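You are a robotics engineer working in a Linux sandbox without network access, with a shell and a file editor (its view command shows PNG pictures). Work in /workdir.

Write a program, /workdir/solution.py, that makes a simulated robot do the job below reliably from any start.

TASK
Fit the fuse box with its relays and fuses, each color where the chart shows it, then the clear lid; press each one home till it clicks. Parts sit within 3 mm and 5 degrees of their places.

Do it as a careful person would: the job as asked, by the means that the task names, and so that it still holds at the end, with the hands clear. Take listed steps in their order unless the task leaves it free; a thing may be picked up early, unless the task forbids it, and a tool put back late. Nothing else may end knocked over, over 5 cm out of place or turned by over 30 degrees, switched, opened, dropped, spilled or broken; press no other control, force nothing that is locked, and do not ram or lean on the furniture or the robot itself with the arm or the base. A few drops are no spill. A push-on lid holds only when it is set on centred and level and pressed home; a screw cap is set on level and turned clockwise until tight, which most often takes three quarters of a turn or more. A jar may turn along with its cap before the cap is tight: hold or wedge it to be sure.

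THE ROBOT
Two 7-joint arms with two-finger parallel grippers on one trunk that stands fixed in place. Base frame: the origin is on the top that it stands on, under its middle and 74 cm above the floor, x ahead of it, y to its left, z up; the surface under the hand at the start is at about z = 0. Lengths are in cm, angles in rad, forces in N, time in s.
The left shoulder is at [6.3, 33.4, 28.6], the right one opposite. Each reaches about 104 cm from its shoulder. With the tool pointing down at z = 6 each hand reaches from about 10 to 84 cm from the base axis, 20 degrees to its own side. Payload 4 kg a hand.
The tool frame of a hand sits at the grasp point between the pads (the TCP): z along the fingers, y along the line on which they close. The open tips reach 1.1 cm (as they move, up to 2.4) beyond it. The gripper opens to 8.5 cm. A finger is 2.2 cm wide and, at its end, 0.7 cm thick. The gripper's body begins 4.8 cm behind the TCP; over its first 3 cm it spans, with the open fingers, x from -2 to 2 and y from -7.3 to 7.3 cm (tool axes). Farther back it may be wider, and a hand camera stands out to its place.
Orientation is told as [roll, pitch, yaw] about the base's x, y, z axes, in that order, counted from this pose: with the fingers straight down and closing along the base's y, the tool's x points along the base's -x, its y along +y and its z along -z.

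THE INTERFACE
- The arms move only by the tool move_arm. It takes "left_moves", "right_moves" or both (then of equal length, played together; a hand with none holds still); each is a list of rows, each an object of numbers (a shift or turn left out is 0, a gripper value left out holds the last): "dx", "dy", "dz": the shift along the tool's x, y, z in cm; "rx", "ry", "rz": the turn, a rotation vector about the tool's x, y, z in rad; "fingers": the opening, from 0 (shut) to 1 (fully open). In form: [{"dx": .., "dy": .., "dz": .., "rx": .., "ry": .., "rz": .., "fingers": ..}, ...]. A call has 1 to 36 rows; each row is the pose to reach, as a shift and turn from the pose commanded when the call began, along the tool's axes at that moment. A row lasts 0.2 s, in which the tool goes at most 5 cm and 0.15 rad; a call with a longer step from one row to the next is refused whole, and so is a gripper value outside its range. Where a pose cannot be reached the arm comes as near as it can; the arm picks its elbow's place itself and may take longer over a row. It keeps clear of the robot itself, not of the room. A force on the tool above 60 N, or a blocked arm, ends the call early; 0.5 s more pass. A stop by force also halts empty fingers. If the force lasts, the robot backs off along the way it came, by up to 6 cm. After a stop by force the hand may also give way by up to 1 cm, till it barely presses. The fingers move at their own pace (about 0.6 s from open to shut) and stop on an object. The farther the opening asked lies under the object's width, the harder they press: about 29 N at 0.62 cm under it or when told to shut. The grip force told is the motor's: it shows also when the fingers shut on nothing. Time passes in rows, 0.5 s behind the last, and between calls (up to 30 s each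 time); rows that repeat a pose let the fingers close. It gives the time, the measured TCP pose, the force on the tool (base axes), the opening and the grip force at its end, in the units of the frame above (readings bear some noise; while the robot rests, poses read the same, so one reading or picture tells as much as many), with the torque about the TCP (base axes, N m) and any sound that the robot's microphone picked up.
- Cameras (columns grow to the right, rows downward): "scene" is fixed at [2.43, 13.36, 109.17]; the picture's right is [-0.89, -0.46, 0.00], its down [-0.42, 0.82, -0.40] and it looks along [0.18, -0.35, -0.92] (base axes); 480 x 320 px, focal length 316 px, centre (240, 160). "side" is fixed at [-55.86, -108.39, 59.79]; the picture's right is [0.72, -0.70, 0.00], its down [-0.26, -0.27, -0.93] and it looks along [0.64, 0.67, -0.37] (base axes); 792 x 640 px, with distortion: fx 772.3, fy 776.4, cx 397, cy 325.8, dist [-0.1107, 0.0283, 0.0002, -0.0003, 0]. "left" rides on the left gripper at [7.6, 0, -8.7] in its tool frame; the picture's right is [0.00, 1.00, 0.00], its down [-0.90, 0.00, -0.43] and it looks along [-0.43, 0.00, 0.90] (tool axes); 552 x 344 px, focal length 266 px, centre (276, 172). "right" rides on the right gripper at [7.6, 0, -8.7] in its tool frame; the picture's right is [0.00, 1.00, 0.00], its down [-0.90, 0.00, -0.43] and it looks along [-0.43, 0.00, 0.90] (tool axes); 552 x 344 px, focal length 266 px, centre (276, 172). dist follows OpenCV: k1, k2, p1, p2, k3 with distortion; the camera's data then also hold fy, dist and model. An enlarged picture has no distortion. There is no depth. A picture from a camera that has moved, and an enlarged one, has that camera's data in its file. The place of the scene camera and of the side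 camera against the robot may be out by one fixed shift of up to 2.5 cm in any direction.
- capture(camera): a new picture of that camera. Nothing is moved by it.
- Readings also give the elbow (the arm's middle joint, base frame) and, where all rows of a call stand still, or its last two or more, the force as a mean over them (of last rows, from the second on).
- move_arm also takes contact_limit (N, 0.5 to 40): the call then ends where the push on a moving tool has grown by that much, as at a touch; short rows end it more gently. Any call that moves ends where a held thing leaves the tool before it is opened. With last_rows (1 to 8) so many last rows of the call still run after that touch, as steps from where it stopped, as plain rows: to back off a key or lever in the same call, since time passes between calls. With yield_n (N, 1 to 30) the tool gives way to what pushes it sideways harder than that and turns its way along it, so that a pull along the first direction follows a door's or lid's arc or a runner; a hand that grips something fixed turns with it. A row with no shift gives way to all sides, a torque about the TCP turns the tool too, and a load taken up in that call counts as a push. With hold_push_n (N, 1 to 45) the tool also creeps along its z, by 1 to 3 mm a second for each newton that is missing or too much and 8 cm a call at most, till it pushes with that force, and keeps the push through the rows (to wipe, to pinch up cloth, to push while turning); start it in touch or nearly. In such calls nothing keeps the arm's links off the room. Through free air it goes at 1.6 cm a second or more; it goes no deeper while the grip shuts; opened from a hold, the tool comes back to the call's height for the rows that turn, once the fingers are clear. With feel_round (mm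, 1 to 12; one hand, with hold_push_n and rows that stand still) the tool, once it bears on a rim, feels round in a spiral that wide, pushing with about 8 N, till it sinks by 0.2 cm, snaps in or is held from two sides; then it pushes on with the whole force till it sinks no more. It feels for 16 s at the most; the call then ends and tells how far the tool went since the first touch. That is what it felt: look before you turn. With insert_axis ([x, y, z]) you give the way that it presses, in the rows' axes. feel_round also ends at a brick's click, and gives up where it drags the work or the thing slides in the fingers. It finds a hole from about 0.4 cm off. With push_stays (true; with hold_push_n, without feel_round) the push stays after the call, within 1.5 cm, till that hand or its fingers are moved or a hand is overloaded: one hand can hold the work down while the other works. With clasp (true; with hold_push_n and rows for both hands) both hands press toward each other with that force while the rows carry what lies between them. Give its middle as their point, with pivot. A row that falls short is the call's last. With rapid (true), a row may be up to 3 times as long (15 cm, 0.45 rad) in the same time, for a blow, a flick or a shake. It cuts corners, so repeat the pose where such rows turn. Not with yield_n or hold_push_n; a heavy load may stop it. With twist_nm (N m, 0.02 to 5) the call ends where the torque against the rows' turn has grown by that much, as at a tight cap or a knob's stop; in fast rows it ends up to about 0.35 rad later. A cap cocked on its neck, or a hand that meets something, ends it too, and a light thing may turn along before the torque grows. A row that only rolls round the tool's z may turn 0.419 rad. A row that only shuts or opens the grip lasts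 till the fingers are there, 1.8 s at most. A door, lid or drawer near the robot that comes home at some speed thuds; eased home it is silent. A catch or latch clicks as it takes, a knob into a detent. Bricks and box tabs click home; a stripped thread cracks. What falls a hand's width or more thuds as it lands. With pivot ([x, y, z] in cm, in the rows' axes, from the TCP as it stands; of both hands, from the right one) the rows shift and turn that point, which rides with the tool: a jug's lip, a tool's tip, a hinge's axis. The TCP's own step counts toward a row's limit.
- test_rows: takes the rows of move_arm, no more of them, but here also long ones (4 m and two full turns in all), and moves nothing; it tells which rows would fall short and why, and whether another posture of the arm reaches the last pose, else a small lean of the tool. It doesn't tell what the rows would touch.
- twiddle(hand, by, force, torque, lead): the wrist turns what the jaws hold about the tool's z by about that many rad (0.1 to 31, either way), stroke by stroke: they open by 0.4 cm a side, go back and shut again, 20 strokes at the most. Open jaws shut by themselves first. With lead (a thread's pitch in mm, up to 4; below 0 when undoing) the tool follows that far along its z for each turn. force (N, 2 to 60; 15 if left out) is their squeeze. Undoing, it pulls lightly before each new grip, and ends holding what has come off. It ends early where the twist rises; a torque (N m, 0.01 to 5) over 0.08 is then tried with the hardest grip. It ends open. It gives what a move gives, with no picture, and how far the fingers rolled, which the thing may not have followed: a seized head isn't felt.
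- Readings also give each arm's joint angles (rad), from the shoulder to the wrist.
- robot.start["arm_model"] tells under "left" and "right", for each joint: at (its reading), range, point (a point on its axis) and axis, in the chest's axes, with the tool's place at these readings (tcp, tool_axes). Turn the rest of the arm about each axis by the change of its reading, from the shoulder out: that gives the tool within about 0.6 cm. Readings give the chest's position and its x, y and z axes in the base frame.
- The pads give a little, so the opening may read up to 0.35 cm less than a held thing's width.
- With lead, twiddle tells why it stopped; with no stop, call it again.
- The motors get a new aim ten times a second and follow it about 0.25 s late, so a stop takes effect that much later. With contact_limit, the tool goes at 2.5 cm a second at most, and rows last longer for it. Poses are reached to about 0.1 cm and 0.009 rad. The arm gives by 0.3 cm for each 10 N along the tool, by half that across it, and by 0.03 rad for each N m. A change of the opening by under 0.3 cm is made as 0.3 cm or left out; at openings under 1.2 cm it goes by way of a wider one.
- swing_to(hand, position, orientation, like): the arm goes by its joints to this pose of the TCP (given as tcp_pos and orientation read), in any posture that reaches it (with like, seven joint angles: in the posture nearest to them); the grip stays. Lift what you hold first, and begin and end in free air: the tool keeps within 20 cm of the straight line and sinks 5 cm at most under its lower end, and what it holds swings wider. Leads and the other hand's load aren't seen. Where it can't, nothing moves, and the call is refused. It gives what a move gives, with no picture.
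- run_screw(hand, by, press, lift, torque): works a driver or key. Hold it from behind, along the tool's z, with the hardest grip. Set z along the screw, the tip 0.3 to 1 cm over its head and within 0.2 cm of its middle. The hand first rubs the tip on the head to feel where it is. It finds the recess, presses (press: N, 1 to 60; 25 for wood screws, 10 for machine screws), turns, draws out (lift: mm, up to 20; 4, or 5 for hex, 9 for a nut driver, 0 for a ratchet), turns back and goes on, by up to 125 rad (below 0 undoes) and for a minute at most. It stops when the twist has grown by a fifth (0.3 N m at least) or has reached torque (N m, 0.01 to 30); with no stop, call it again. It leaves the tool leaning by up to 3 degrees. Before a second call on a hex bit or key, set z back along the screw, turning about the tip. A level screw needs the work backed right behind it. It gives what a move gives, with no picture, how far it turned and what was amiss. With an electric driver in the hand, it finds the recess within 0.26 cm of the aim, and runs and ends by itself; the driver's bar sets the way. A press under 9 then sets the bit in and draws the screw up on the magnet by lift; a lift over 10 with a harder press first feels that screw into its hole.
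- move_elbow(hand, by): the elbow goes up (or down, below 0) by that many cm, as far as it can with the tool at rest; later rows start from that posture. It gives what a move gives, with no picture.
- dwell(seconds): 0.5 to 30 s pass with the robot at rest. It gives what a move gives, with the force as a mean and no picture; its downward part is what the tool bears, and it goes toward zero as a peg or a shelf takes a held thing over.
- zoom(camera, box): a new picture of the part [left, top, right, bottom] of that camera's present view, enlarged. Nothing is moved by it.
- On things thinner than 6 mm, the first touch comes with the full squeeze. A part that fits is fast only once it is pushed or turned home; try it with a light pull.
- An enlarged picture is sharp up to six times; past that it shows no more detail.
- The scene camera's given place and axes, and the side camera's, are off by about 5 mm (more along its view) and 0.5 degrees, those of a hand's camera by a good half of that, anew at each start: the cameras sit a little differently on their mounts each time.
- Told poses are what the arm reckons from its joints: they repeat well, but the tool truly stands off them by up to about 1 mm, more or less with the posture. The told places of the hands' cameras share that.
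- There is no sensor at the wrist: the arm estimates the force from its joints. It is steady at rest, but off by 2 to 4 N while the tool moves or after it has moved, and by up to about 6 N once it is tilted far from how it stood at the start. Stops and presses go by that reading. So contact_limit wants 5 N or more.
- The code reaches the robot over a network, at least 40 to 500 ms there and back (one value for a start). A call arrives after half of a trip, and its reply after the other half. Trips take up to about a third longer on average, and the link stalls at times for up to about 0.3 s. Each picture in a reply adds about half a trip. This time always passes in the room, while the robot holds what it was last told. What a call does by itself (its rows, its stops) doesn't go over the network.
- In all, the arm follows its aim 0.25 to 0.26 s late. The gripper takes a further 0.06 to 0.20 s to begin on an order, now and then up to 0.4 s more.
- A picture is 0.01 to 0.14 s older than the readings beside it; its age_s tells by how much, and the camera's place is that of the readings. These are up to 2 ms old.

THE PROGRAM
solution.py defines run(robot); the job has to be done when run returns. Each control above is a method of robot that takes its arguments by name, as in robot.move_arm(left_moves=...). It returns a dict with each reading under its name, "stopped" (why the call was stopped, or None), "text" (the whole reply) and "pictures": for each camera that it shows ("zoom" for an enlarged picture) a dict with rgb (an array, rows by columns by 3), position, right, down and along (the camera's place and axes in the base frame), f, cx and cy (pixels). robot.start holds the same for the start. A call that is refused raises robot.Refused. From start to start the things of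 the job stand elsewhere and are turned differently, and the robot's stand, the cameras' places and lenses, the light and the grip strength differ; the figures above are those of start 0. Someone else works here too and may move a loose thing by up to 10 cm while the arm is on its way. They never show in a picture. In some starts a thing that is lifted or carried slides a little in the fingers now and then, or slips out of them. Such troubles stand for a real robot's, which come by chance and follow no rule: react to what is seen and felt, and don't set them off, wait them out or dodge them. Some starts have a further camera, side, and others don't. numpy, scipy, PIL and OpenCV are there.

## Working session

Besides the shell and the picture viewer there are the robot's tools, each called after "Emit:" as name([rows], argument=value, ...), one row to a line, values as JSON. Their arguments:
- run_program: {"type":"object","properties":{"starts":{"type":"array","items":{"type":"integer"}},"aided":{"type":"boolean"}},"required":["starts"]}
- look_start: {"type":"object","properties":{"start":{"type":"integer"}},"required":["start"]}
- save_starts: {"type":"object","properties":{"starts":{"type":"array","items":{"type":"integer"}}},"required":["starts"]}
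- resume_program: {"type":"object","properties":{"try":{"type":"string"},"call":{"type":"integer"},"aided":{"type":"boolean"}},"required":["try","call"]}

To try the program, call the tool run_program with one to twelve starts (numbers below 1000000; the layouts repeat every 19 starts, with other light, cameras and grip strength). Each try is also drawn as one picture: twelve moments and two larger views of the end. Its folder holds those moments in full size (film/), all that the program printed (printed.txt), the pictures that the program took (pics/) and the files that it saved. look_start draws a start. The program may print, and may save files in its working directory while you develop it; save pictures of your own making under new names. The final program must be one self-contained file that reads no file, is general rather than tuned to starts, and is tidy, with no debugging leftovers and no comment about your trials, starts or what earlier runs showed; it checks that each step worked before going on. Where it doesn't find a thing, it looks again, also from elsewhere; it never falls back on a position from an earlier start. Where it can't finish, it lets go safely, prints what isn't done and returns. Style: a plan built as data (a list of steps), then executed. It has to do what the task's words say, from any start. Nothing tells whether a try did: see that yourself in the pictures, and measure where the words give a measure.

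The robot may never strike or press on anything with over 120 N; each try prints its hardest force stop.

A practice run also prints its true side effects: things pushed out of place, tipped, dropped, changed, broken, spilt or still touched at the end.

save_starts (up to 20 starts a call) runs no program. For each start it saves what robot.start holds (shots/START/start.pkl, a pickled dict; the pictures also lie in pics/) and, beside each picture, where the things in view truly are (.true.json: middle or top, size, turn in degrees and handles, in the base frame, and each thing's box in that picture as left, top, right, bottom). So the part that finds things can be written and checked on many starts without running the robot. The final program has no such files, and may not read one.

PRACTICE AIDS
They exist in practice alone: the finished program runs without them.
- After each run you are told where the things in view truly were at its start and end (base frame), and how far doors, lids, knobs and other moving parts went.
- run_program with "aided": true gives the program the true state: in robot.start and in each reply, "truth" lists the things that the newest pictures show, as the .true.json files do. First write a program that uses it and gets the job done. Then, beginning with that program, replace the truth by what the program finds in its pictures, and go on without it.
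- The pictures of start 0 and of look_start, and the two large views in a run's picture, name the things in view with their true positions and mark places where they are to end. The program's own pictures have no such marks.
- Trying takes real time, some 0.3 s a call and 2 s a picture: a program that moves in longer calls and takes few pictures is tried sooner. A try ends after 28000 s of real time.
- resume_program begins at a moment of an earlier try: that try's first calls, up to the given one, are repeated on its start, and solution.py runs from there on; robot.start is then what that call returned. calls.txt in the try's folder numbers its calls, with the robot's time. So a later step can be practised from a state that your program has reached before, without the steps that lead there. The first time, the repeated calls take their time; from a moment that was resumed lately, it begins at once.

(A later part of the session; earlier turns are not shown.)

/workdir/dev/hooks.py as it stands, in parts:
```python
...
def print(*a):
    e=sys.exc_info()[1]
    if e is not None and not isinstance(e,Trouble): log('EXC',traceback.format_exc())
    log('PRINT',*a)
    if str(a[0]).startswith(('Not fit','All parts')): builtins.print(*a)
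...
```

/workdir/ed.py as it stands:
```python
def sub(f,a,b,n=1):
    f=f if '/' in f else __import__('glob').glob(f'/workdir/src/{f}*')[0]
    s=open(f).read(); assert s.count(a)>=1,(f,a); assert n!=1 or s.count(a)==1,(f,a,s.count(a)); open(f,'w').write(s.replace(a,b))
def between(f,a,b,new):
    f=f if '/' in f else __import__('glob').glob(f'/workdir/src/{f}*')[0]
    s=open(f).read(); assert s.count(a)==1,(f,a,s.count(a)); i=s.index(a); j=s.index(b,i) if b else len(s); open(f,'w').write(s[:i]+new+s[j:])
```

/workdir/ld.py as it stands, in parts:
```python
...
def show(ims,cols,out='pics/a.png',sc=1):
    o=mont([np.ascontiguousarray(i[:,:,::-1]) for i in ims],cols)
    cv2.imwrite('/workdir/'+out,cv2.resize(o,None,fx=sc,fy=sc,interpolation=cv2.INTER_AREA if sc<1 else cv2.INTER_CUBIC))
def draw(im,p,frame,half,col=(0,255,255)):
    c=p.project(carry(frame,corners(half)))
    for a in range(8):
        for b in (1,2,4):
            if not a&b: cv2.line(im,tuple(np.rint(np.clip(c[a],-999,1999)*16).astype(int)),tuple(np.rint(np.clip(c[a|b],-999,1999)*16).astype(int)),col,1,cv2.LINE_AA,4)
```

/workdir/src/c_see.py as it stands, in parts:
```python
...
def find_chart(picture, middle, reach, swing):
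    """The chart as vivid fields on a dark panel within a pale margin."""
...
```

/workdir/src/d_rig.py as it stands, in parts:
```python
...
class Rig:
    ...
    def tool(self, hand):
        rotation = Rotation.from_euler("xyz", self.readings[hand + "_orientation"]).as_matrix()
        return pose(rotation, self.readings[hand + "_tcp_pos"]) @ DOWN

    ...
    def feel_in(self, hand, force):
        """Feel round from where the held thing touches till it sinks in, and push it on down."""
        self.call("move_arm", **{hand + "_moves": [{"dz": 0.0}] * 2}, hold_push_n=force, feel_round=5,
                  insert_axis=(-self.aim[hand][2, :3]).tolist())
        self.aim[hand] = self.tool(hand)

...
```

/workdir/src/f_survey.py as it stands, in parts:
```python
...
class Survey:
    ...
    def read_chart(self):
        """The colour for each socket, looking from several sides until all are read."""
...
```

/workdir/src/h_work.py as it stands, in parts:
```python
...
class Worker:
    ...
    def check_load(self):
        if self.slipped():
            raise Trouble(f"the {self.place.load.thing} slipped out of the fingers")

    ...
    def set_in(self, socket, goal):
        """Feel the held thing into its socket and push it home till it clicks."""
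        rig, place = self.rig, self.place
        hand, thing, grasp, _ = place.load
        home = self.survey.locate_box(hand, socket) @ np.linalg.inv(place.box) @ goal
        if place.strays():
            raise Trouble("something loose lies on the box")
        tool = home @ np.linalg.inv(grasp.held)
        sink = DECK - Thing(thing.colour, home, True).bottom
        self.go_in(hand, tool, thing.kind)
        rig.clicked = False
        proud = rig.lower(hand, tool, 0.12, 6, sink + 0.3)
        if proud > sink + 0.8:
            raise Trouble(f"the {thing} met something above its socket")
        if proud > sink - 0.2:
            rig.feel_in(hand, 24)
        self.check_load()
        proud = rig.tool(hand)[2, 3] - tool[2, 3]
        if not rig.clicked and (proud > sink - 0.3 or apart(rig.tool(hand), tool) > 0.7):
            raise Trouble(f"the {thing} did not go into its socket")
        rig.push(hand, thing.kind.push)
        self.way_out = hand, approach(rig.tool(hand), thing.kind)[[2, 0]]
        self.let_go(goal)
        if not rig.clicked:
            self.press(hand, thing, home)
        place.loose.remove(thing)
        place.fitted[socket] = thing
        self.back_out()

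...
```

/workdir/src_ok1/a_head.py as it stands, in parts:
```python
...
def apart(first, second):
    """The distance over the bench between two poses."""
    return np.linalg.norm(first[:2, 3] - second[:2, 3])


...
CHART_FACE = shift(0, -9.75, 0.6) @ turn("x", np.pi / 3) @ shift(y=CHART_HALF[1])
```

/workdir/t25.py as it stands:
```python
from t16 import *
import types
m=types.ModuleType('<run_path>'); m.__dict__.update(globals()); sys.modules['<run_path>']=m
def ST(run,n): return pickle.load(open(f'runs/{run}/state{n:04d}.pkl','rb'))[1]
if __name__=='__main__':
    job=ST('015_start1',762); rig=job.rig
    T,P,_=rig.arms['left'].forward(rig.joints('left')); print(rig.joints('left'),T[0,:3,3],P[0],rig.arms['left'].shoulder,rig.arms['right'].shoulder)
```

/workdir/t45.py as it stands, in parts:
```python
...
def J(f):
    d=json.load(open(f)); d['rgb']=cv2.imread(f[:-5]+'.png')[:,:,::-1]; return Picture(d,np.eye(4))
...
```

```bash
cd /workdir; bash rep.sh runs/023_start{46,50,52,53,56} 2>&1 | grep -v "MISS\|COLOUR black\|grip 0.0\|forced drop\|heard thud\|stopped stopped" | cut -c1-170; cat rep.sh; cat ins.py
```

```text
== runs/023_start46 [1367 2610s 2150r] PRINT All parts and the lid have clicked home. moves=50
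[235 501s 421r] PRINT fit socket 3: the white relay did not go into its socket
[236 502s 422r] PRINT fit socket 3: the left hand did not get there: stopped in row 5 (left hand): the held thing left the tool
[482 1036s 856r] PRINT fit socket 8: the right hand did not get there: stopped in row 1 (right hand): the held thing left the tool
[547 1137s 940r] PRINT fit socket 8: the right hand did not get there: stopped in row 5 (right hand): the held thing left the tool
[756 1569s 1245r] PRINT fit socket 13: the red fuse is not where it was
[770 1596s 1263r] PRINT fit socket 13: the left hand did not get there: stopped (left hand): the held thing left the tool
[867 1768s 1390r]   COLOUR yellow -> None
[994 1994s 1561r] PRINT fit the lid: the lid is not where it was
[1102 2179s 1752r] PRINT fit the lid: the lid is not to be made out
[1206 2322s 1895r] PRINT fit the lid: the lid is not as it was
[1213 2335s 1903r] PRINT fit the lid: the fingers met something above the lid
[1339 2543s 2094r] PRINT fit the lid: the lid did not go into its socket
== runs/023_start50 [1563 3555s 2735r] PRINT All parts and the lid have clicked home. moves=48
[117 257s 207r] PRINT fit socket 1: the gray relay did not go into its socket
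[140 311s 246r] PRINT fit socket 1: the gray relay did not go into its socket
[279 658s 528r] PRINT fit socket 4: the fingers did not close on the gray relay
[282 663s 532r] PRINT fit socket 4: the gray relay is not where it was
[437 1009s 795r] PRINT fit socket 6: the pink fuse did not go into its socket
[527 1205s 956r] PRINT fit socket 8: the blue fuse is not as it was
[807 1891s 1419r]   COLOUR green -> None
[931 2158s 1602r] PRINT fit the lid: the lid is not where it was
== runs/023_start52 [1461 3093s 2435r] PRINT All parts and the lid have clicked home. moves=52
[143 306s 246r] PRINT fit socket 2: the left hand did not get there: stopped (left hand): the held thing left the tool
[178 357s 297r] PRINT fit socket 2: the orange relay did not go into its socket
[201 414s 345r] PRINT fit socket 2: the orange relay did not go into its socket
[258 534s 448r] PRINT fit socket 3: the left hand did not get there: stopped in row 6 (left hand): the held thing left the tool
[549 1205s 966r] PRINT fit socket 8: the left hand did not get there: stopped (left hand): the held thing left the tool
[822 1810s 1377r] PRINT fit socket 13: the right hand did not get there: stopped (right hand): the held thing left the tool
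[934 2039s 1526r]   COLOUR gray -> None
[1305 2757s 2160r] PRINT fit the lid: the lid is not where it was
== runs/023_start53 [1636 3363s 2722r] PRINT All parts and the lid have clicked home. moves=47
[132 260s 219r] PRINT fit socket 1: the left hand did not get there: stopped (left hand): the held thing left the tool
[361 781s 644r] PRINT fit socket 5: the left hand did not get there: stopped (left hand): the held thing left the tool
[468 1022s 848r] PRINT fit socket 7: the red fuse is not where it was
[1181 2533s 2038r] PRINT fit the lid: the lid is not where it was
[1585 3287s 2654r] PRINT fit the lid: the left hand did not get there: stopped in row 7 (left hand): the held thing left the tool
== runs/023_start56 [1448 3053s 2443r] PRINT All parts and the lid have clicked home. moves=57
[44 104s 86r] PRINT read the chart: the chart is not to be read
[80 156s 138r] PRINT fit socket 1: the fingers did not close on the gray relay
[83 161s 142r] PRINT fit socket 1: the gray relay is not where it was
[129 278s 232r] PRINT fit socket 1: the gray relay did not go into its socket
[187 426s 355r] PRINT fit socket 2: the orange relay did not go into its socket
[210 482s 397r] PRINT fit socket 2: the orange relay did not go into its socket
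[242 548s 462r] PRINT fit socket 2: the orange relay did not go into its socket
[276 626s 524r] PRINT fit socket 2: the orange relay did not go into its socket
[368 838s 694r] PRINT fit socket 3: the white relay did not go into its socket
[430 995s 812r] PRINT fit socket 4: the gray relay did not go into its socket
[455 1057s 864r] PRINT fit socket 4: the gray relay did not go into its socket
[487 1122s 924r] PRINT fit socket 4: the gray relay did not go into its socket
[731 1660s 1308r] PRINT fit socket 9: the left hand met something on its way down
[1075 2407s 1875r] PRINT fit the lid: the fingers did not close on the lid
[1175 2568s 2023r] PRINT fit the lid: the lid is not where it was
for d in "$@"; do echo "== $d $(tail -1 $d/log.txt | cut -c1-70) moves=$(grep -c MOVE $d/log.txt)"; grep -E "PRINT|EXC|COLOUR|heard (thud|pop)|MISS|stopped|grip 0.0" $d/log.txt | grep -v "All parts" | sed 's/; the commanded pose is now the measured one//' | cut -c1-170; done
import re,sys,glob
rows=[]
for d in sys.argv[1:]:
    L=open(d+'/log.txt').read().split('\n')
    for i,l in enumerate(L):
        if '  box [' in l:
            m=re.search(r'true (\w+ \w+) d=\[([^\]]*)\].*tilt=(\d+)',l); seq=[]; t0=int(l.split()[1][:-1])
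            for k in L[i+1:i+30]:
                if 'STEP' in k or 'MOVE' in k or 'measure' in k: break
                t=int(k.split()[1][:-1]) if k.startswith('[') else t0
                if 'lower 6' in k: seq.append('h'+re.search(r'h=(\S+)',k)[1])
                if 'push/feel' in k:
                    g=re.search(r'feel (\d+) went \[([^\]]*)\].* (True|False)',k); seq.append(f"{'F' if g[1]=='24' else 'P'+g[1]}({','.join(g[2].split())}){'*' if g[3]=='True' else ''}{t-t0}s")
                if 'PRINT' in k: seq.append('!'+k.split(': ')[-1][:30])
                t0=t
            kind=[x for x in L[:i] if 'MOVE' in x][-1]; w=kind.split()[-1]; kind=kind.split('MOVE ')[1].split(' [')[0].split()[-1]
            rows.append((kind,w,d[-7:],' '.join(m[2].split()) if m else '',m[3] if m else '',' '.join(seq)[:150]))
for r in sorted(rows): print(*r)
```

```bash
cd /workdir; python3 ins.py runs/023_* | grep -E "^relay" | cut -c1-190; head -12 runs/023_start56/log.txt | cut -c1-200
```

```text
relay 2.4 start39 0.02 0.16 0.02 0 h1.06 F(-0.3,0.08,1.)*0s P22(0.,0.,0.)*3s
relay 2.4 start39 0.05 0.17 -0.01 0 h0.91 F(-0.15,0.09,0.92)*0s P22(-0.,0.,0.)*2s
relay 2.4 start39 0.05 0.21 0.03 0 h0.93 F(-0.15,0.09,0.9)*0s P22(0.,-0.,0.)*2s
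relay 2.4 start40 -0.08 0.07 0.02 0 h0.82 !the white relay did not go int
relay 2.4 start45 0.01 0.09 0.05 0 h0.89 F(-0.09,-0.01,0.86)*0s P22(0.,0.,0.)*3s
relay 2.4 start45 0.02 0.11 0.04 0 h0.86 F(0.07,-0.01,0.78)*0s P22(0.,-0.,0.)*3s
relay 2.4 start45 0.05 -0.1 0.07 0 h0.76 !the orange relay did not go in
relay 2.4 start46 -0.01 0.02 -0.08 0 h0.67 P22(-0.01,0.,0.68)*1s
relay 2.4 start48 0.16 0.04 0.02 0 h0.99 F(0.13,0.01,0.94)*0s P22(0.,0.,0.)*4s
relay 2.4 start49 0.03 -0.03 0. 0 h0.76 !the orange relay did not go in
relay 2.4 start49 0.07 -0.03 -0.03 0 h0.71 P22(0.08,-0.01,0.7)*0s
relay 2.4 start50 0.12 -0.04 0.04 0 h0.79 !the gray relay did not go into
relay 2.4 start52 -0.02 -0.05 -0.01 0 h0.78 !the orange relay did not go in
relay 2.4 start55 -0.02 0.16 0.01 0 h0.97 F(0.18,-0.01,0.89)*0s P22(0.,0.,0.)*3s
relay 2.4 start55 0.01 -0.17 0.07 0 h0.94 F(0.09,0.01,0.89)*0s P22(0.,0.,-0.)*3s
relay 2.4 start55 0.05 0.1 -0.03 0 h0.92 F(0.17,0.02,0.89)*0s P22(0.,-0.,0.)*3s
relay 2.4 start56 0.01 -0.08 -0.05 0 h0.78 !the orange relay did not go in
relay 2.4 start56 0.02 0.04 -0.03 0 h0.76 !the gray relay did not go into
relay 2.4 start56 0.07 0.16 0.08 1 h0.80 !the orange relay did not go in
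relay 2.4 start56 0.08 0.08 -0.3 1 h0.52 P22(-0.04,0.02,0.81)*0s
relay 2.4 start56 0.09 -0.16 -0.01 1 h0.70 P22(0.03,-0.01,0.7)*0s
relay 2.4 start56 0.14 0.27 -0.22 0 h0.44 P22(0.01,-0.01,0.7)*0s
relay 2.4 start56 0.16 -0.04 0.03 0 h0.96 F(0.15,0.04,0.89)*0s P22(0.,-0.01,0.01)*3s
relay 3.0 start39 0.09 0.04 -0.05 0 h0.81 !the gray relay did not go into
relay 3.0 start39 0.14 -0.02 -0.01 0 h0.85 F(-0.1,-0.17,0.79)*0s P22(0.02,-0.01,0.02)*3s
relay 3.0 start39 0.18 0.03 0.07 0 h0.75 !the orange relay did not go in
relay 3.0 start39 0.19 0. -0.04 1 h0.81 !the white relay did not go int
relay 3.0 start40 0.05 0.03 0.02 0 h1.02 F(0.01,0.07,1.)*0s P22(-0.,-0.01,-0.)*3s
relay 3.0 start40 0.06 -0.03 -0.01 0 h0.90 F(0.05,0.08,0.88)*0s P22(-0.,0.,0.)*4s
relay 3.0 start40 0.09 0.01 -0.05 0 h0.80 !the white relay did not go int
relay 3.0 start40 0.12 -0.02 0.02 1 h0.92 F(0.05,0.11,0.89)*0s P22(0.,-0.,0.01)*4s
relay 3.0 start40 0.12 0.03 0.05 0 h1.02 F(0.,0.11,0.95)*0s P22(0.,0.,-0.)*3s
relay 3.0 start42 0.03 0.03 -0.03 0 h0.69 P22(-0.03,-0.01,0.66)*0s
relay 3.0 start42 0.08 0.08 0.06 0 h0.94 F(0.06,0.14,0.92)*0s P22(0.,0.,0.)*3s
relay 3.0 start45 -0.02 -0.02 0.03 0 h1.02 F(0.02,0.15,0.94)*0s P22(0.,0.,0.)*3s
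relay 3.0 start45 -0.07 -0.02 -0.01 0 h0.71 P22(0.02,-0.01,0.7)*1s
relay 3.0 start45 0.1 0.04 0.09 0 h0.77 !the gray relay did not go into
relay 3.0 start46 -0. -0.15 0. 0 h0.76 !the white relay did not go int
relay 3.0 start46 -0.01 -0.03 0.04 0 h0.70 P22(0.02,-0.04,0.71)*1s
relay 3.0 start46 -0.06 -0.14 0.43 2 h1.10 F(0.11,0.01,0.65)*0s P22(0.,-0.01,0.)*3s
relay 3.0 start46 0.02 0.03 0.33 0 h0.92 F(-0.1,-0.01,0.51)17s P22(0.01,0.,0.18)*0s
relay 3.0 start48 0.05 -0.02 0.07 0 h0.83 F(0.,0.04,0.75)*0s P22(-0.,0.,0.)*3s
relay 3.0 start48 0.11 -0.06 0.2 0 h1.09 F(0.01,0.,0.94)*0s P22(-0.01,-0.01,0.01)*3s
relay 3.0 start48 0.12 0.13 0.01 0 h0.76 !the orange relay did not go in
relay 3.0 start48 0.13 -0.05 0.28 2 h1.13 F(-0.04,-0.01,0.77)*0s P22(-0.,0.,0.)*3s
relay 3.0 start49 -0.01 0.04 0.06 0 h0.74 !the orange relay did not go in
relay 3.0 start49 -0.02 -0.07 -0.06 0 h0.69 P22(0.03,-0.01,0.66)*1s
relay 3.0 start49 0.02 -0.01 -0. 0 h0.67 P22(0.03,-0.01,0.6)*0s
relay 3.0 start49 0.02 0.12 0.02 1 h0.98 F(0.05,0.05,0.94)*0s P22(0.,-0.,0.)*4s
relay 3.0 start50 -0.03 0.05 0.06 0 h1.04 F(-0.,-0.07,0.95)*0s P22(0.,0.01,0.01)*3s
relay 3.0 start50 -0.04 0.05 0.06 0 h0.87 F(0.03,-0.06,0.82)*0s P22(0.,-0.,0.)*4s
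relay 3.0 start50 -0.05 0.06 0.01 1 h0.93 F(0.02,-0.08,0.88)*0s P22(0.,0.,-0.)*4s
relay 3.0 start50 0.03 -0.09 0.05 0 h0.83 F(-0.03,0.06,0.79)*0s P22(0.,-0.01,0.01)*3s
relay 3.0 start50 0.07 0.07 0.03 0 h0.80 !the gray relay did not go into
relay 3.0 start52 -0.01 0.02 -0.01 0 h0.88 F(-0.02,0.08,0.85)*0s P22(0.,-0.,0.)*4s
relay 3.0 start52 -0.04 0.11 -0.02 0 h0.91 F(0.01,-0.,0.85)*0s P22(0.,0.,0.)*4s
relay 3.0 start52 -0.05 0.13 0. 0 h1.10 F(0.13,0.03,1.)*0s P22(0.,-0.,-0.)*4s
relay 3.0 start52 0.01 -0.07 -0.07 0 h0.81 !the orange relay did not go in
relay 3.0 start52 0.01 0.01 0.01 0 h0.83 F(-0.02,0.03,0.78)*0s P22(-0.,0.,0.01)*4s
relay 3.0 start53 -0. 0.01 0.06 0 h0.85 F(0.01,0.14,0.62)10s P22(-0.02,-0.04,0.11)*0s
relay 3.0 start53 -0.02 -0. 0.14 1 h0.91 F(0.02,0.01,0.8)*0s P22(0.01,-0.,0.)*3s
relay 3.0 start53 -0.07 0.03 0.22 0 h0.95 F(-0.01,0.05,0.73)*0s P22(0.,0.,0.01)*3s
relay 3.0 start53 0.05 0.08 0.06 1 h1.14 F(0.01,-0.08,0.76)*0s P22(0.01,-0.,0.)*4s
relay 3.0 start55 -0.1 0.04 -0.07 0 h0.73 !the orange relay did not go in
relay 3.0 start55 0.05 0.03 0.02 1 h0.75 !the white relay did not go int
relay 3.0 start55 0.08 -0. -0.02 0 h0.86 F(0.01,-0.02,0.49)17s P22(0.01,-0.01,0.37)*0s
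relay 3.0 start56 -0.01 -0.08 0. 0 h0.73 !the gray relay did not go into
relay 3.0 start56 -0.03 -0.1 -0.02 0 h0.78 !the orange relay did not go in
relay 3.0 start56 -0.05 -0.03 0.04 0 h0.74 !the orange relay did not go in
relay 3.0 start56 0.09 0.11 0.03 0 h0.82 !the gray relay did not go into
relay 3.0 start56 0.12 0.07 0.06 0 h0.75 !the gray relay did not go into
relay 3.0 start56 0.13 0.15 -0.01 0 h0.75 !the white relay did not go int
[0 0s 0r] STEP fold the arms
[5 16s 7r] STEP find the box and the chart
[6 16s 14r] STEP measure the box with the left hand
[20 52s 46r] left [28.77  6.94] -90.0692205275693 [-17.43  22.61   1.54  -0.74  -0.09   0.16]
[20 52s 46r] STEP measure the box with the right hand
[36 92s 75r] right [28.99  7.21] -89.99771620818504 [10.65 16.42 11.68 -0.36 -0.15 -0.41]
[36 92s 75r] STEP read the chart
[44 104s 86r] PRINT read the chart: the chart is not to be read
[48 111s 92r] ['gray', 'orange', 'white', 'gray', 'green', 'pink', 'red', 'blue', 'yellow', 'blue', 'pink', 'yellow', 'red', 'green'] [60.53  3.13] -92.49139811667483
[48 111s 92r] STEP find the parts
[54 118s 101r]   note None new [('pink', 45.2, -2.2, 0.8), ('red', 40.8, 9.4, 0.8), ('red', 17.4, 21.1, 0.8), ('pink', 27.6, -10.1, 0.8), ('blue', 22.0, -8.9, 0.8), ('yellow', 46.3, 3.1, 0.8), ('yello
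[55 118s 102r]   note None new [('green', 31.9, -25.4, 0.8), ('green', 21.2, -26.0, 0.8)] gone [] moved []
```

```bash
cd /workdir; python3 - <<'E'
from ed import *
sub('h_','''        if proud > sink - 0.2:
            rig.feel_in(hand, 24)
        self.check_load()
        proud = rig.tool(hand)[2, 3] - tool[2, 3]
        if not rig.clicked and (proud > sink - 0.3 or apart(rig.tool(hand), tool) > 0.7):
''','''        if proud > sink - 0.3:
            rig.feel_in(hand, 24)
            proud = rig.tool(hand)[2, 3] - tool[2, 3]
        self.check_load()
        if not rig.clicked and (proud > sink - 0.3 or apart(rig.tool(hand), tool) > 0.7):
''')
E
sed -n '/^def spread/,$p' src/c_see.py; sed -n 1,8p src/c_see.py; cat t45.py | head -12; ls runs/023_start56/pics | grep png | sort -n | sed -n 18,34p
```

```text
def spread(half_x, half_y, step, z=0.0):
    """Points over a rectangle."""
    x, y = np.meshgrid(*(np.linspace(-h, h, round(2 * h / step) + 1) for h in (half_x, half_y)))
    return np.column_stack([x.ravel(), y.ravel(), np.full(x.size, z)])


def rim(half_x, half_y, step, z=0.0):
    """Points round a rectangle."""
    points = spread(half_x, half_y, step, z)
    return points[(np.abs(points[:, :2]) > np.array([half_x, half_y]) - 1e-6).any(1)]


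def search(picture, model, middle, reach, swing):
    """Slide a model, a list of (points, mask they should lie on), over the bench near a pose.

    Gives the best pose and its score: 1 if all fits, 0 if nothing is seen.
    """
    votes = [np.where(picture.hidden, 0, np.where(mask, 1.0, -1.0)) for _, mask in model]
    best, step, yaw_step = (*middle[:2, 3], heading(middle)), min(1.6, reach / 3), min(0.1, swing / 2)
    while True:
        blur = np.clip(0.35 * step * picture.scale(np.array([*best[:2], 0])), 0.7, 6)
        maps = [cv2.GaussianBlur(image, (0, 0), blur) for image in votes]
        places = spread(reach, reach, step) + (*best[:2], 0)
        yaws = best[2] + np.linspace(-swing, swing, round(2 * swing / yaw_step) + 1)
        scores = np.array([np.mean([picture.sample(image, places[:, None] + carry(turn("z", yaw), points)).mean(1)
                                    for (points, _), image in zip(model, maps)], 0) for yaw in yaws])
        i, j = np.unravel_index(scores.argmax(), scores.shape)
        best = (*places[j, :2], yaws[i])
        if step < 0.2:
            return planar(*best), scores[i, j]
        reach, swing, step, yaw_step = 2 * step, 2 * yaw_step, step / 2, yaw_step / 2


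def find_box(picture, middle, reach):
    """The box as a dark slab on wood; which long side is its front stays open."""
    dark = (picture.light < -0.4) & (picture.vivid < 0.2)
    plain = picture.vivid < 0.15
    model = [(rim(BOX_HALF[0] - 0.8, BOX_HALF[1] - 0.6, 2.5, DECK), dark),
             (spread(7, 4.5, 3.5, DECK), plain | dark),
             (rim(BOX_HALF[0] + 1, BOX_HALF[1] + 1, 2.5, DECK), ~dark),
             (rim(BOX_HALF[0] + 4.5, BOX_HALF[1] + 4.5, 4, DECK), picture.wood)]
    return search(picture, model, middle, reach, np.pi / 2)


def chart_field(socket):
    """Points in a socket's coloured field on the chart, in the chart's frame."""
    half = (2.5, 1.75) if socket.kind is RELAY else (1.95, 1.45)
    return carry(CHART_FACE @ shift(socket.x * CHART_SCALE, CHART_ROWS[socket.y]), rim(*half, 0.9))


def find_chart(picture, middle, reach, swing):
    """The chart as vivid fields on a dark panel within a pale margin."""
    dark = (picture.light < -0.4) & (picture.vivid < 0.35)
    pale = (picture.light > -0.35) & (picture.vivid < 0.33)
    fields = np.vstack([chart_field(s)[::4] for s in SOCKETS if s.kind is FUSE])
    gaps = [(x, y, 0) for x in (-17.8, -16.5, -9.75, -3.25, 3.25, 9.75, 16.5, 17.8) for y in (-6.3, 0.7)]
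    gaps += [(x, y, 0) for x in (-17.8, -8.6, 0, 8.6, 17.8) for y in (8, 10.5)]
    margin = np.vstack([rim(20, 11.9, 4) + (0, 0.1, 0), spread(18, 0, 4) + (0, -14, 0)])
    model = [(fields, picture.vivid > 0.35), (carry(CHART_FACE, gaps), dark),
             (carry(CHART_FACE, margin), pale)]
    return search(picture, model, middle, reach, swing)


def hue_name(hue):
    return min(HUES, key=lambda name: abs(wrap(np.radians(hue - HUES[name]))))


def read_chart(picture, chart):
    """The colour that the chart shows for each socket; None where a field is not in view."""
    def median(image, points):
        return np.median(picture.sample(image, carry(chart, points)))

    margin = carry(CHART_FACE, rim(20, 14, 1))
    margin = margin[picture.sample(~picture.hidden & (picture.vivid < 0.33), carry(chart, margin))]
    colours = []
    for socket in SOCKETS:
        field = chart_field(socket)
        field = field[picture.sample(~picture.hidden, carry(chart, field))]
        if len(field) < 8 or len(margin) < 20:
            colours.append(None)
            continue
        tint = [median(picture.tint[..., i], field) - median(picture.tint[..., i], margin) for i in (0, 1)]
        light = median(picture.light, field) - median(picture.light, margin)
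        if np.hypot(*tint) > 0.25:
            colour = hue_name(np.degrees(np.arctan2(tint[1], tint[0])))
        else:
            colour = "white" if light > -0.22 else "gray" if light > -0.85 else None
        colours.append(colour if KIND_OF.get(colour) is socket.kind else None)
    return colours


# The white print on the deck: a word under each socket and a frame round each relay's.
MARKS = np.array([(s.x - 0.02, s.y - LABEL_DROP[s.kind]) for s in SOCKETS]
                 + [(s.x, s.y) for s in SOCKETS if s.kind is RELAY])


def find_marks(picture, box, slack):
    """The marks seen within slack of their places: index in MARKS -> (pixel, width)."""
    scale, half, deck = 50, np.array(BOX_HALF), box @ shift(z=DECK)
    flat = picture.flatten(picture.rgb.min(2).astype(np.float32), deck, half, scale)
    hidden = picture.flatten(np.float32(~picture.hidden), deck, half, scale) < 1
    ground = cv2.morphologyEx(flat, cv2.MORPH_OPEN, np.ones((55, 25)))
    ink = flat - ground
    white = (ink > 0.5 * cv2.dilate(ink, np.ones((21, 31)))) & (ink > 0.45 * ground + 12)
    joined = cv2.morphologyEx(np.uint8(white & ~hidden), cv2.MORPH_CLOSE, np.ones((1, 17)))
    marks = {}
    for left, top, width, height, _ in cv2.connectedComponentsWithStats(joined)[2][1:]:
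        size = np.array([width, height]) / scale
        middle = (np.array([left, top]) - 0.5) / scale + size / 2 - half
        index = int(np.linalg.norm(MARKS - middle, axis=1).argmin())
        if index < len(SOCKETS):
            fits = abs(size[1] - LABEL_HEIGHT - 0.04) < 0.09 + slack / 6 and 1.4 < size[0] < 3.15
        else:
            fits = (np.abs(size - OUTLINE - 0.15) < 0.12 + slack / 6).all()
        if fits and np.linalg.norm(MARKS[index] - middle) < slack:
            marks[index] = picture.project(carry(deck, (*middle, 0))), size[0]
    return marks


def fit_box(views, box, fix, box_doubt, camera_doubt):
    """The box's pose and the camera's fix that best explain (picture, marks) views.

    The doubts tell how far each may be off now.  Gives both, and the miss of each mark.
    """
    doubt = np.array([box_doubt] * 2 + [box_doubt / 15] + [camera_doubt] * 3 + [min(camera_doubt / 100, 0.005)] * 3)

    def unpack(values):
        return box @ planar(*(values * doubt)[:3]), fix @ nudge((values * doubt)[3:])

    def misses(values):
        new_box, new_fix = unpack(values)
        return np.vstack([picture.onto([pixel for pixel, _ in marks.values()], DECK, picture.told @ new_fix)[:, :2]
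                          - carry(new_box, np.pad(MARKS[list(marks)], ((0, 0), (0, 1))))[:, :2]
                          for picture, marks in views if marks])

    values = np.zeros(9)
    for loss in ("linear", "soft_l1", "cauchy"):
        values = least_squares(lambda v: np.append(misses(v) / 0.04, v / 2), values, loss=loss).x
    return (*unpack(values), np.linalg.norm(misses(values), axis=1))
# ---------------------------------------------------------------------------- pictures

# Tints are (log red/green, log blue/green) against the bench, which is each picture's gray card.
WOOD = np.array([0.11, -0.22])
VIVID = 0.42
HUES = {"red": -4, "pink": 23, "blue": 146, "green": -145, "yellow": -83, "orange": -54}


from t25 import *
def J(f):
    d=json.load(open(f)); d['rgb']=cv2.imread(f[:-5]+'.png')[:,:,::-1]; return Picture(d,np.eye(4))
if __name__=='__main__':
  ims=[]
  for s,c0,box in ((5,1610,(52.5,6.4)),(6,1680,(23.5,2.3)),(15,1670,(28.7,15.9))):
    fs=[f for f in glob.glob(f'runs/022_start{s}/pics/*_left.json')+glob.glob(f'runs/022_start{s}/pics/*_right.json') if int(f.split('/')[-1].split('_')[0])>c0]
    out=[]
    for f in fs:
        d=json.load(open(f)); v=np.array([*box,6])-d['position']; r=np.linalg.norm(v); c=v@d['along']/r
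        if c>.93: out.append((r,f))
    out.sort(); used=[]
042_right.png
043_zoom.png
045_right.png
047_right.png
050_right.png
052_right.png
055_right.png
057_right.png
059_right.png
062_right.png
066_scene.png
067_zoom.png
068_scene.png
069_zoom.png
070_zoom.png
071_zoom.png
072_zoom.png
```

```bash
cd /workdir; cat > t51.py <<'E'
from t45 import *
job=ST('023_start56',36); ch=job.place.chart; print(xyz(ch),job.rig.bench)
ims=[]
for n in (47,50,52,55,57,59,62):
    p=J(f'runs/023_start56/pics/{n:03d}_right.json'); p.frame=p.told@job.rig.fix['right']
    c,s=find_chart(p,ch,12,.3); print(n,xyz(c),round(s,2),p.bench,read_chart(p,c)); im=p.rgb.copy(); draw(im,p,c@CHART_FACE,(21,15,0)); ims.append(im)
show(ims,3,sc=.8)
E
python3 t51.py
```

```text
[ 61.3   4.  -92.8] {'scene': (array([ 0.023, -0.155], dtype=float32), np.float32(4.7619786)), 'left': (array([ 0.039, -0.171], dtype=float32), np.float32(4.9071975)), 'right': (array([ 0.071, -0.191], dtype=float32), np.float32(4.7678227))}
47 [ 52.5 -12.4 -77.1] 0.08 (array([ 0.071, -0.191], dtype=float32), np.float32(4.7678723)) [None, None, None, None, None, None, None, None, None, None, None, None, None, None]
50 [ 60.7   3.7 -91.8] 0.93 (array([ 0.068, -0.187], dtype=float32), np.float32(4.970964)) ['gray', 'orange', 'white', None, 'green', 'pink', 'red', 'blue', 'yellow', 'blue', 'pink', 'yellow', 'red', 'green']
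52 [ 60.3   3.2 -93.6] 0.94 (array([ 0.069, -0.189], dtype=float32), np.float32(4.9010525)) ['gray', 'orange', 'white', 'gray', 'green', 'pink', 'red', 'blue', 'yellow', 'blue', 'pink', 'yellow', 'red', 'green']
55 [ 60.8   3.7 -91.4] 0.93 (array([ 0.068, -0.188], dtype=float32), np.float32(4.983433)) ['gray', 'orange', 'white', 'gray', 'green', 'pink', 'red', 'blue', 'yellow', 'blue', 'pink', 'yellow', 'red', 'green']
57 [ 60.9   3.8 -92.1] 0.93 (array([ 0.069, -0.19 ], dtype=float32), np.float32(4.889659)) ['gray', 'orange', 'white', None, 'green', 'pink', 'red', 'blue', 'yellow', 'blue', 'pink', 'yellow', 'red', 'green']
59 [ 60.5   3.4 -92.8] 0.94 (array([ 0.068, -0.187], dtype=float32), np.float32(4.8938704)) ['gray', 'orange', 'white', None, 'green', 'pink', 'red', 'blue', 'yellow', 'blue', 'pink', 'yellow', 'red', 'green']
62 [ 60.5   3.2 -93.2] 0.88 (array([ 0.066, -0.181], dtype=float32), np.float32(4.933937)) ['gray', 'orange', 'gray', 'gray', 'green', 'pink', 'red', 'blue', 'yellow', 'blue', 'pink', 'yellow', 'red', 'green']
```

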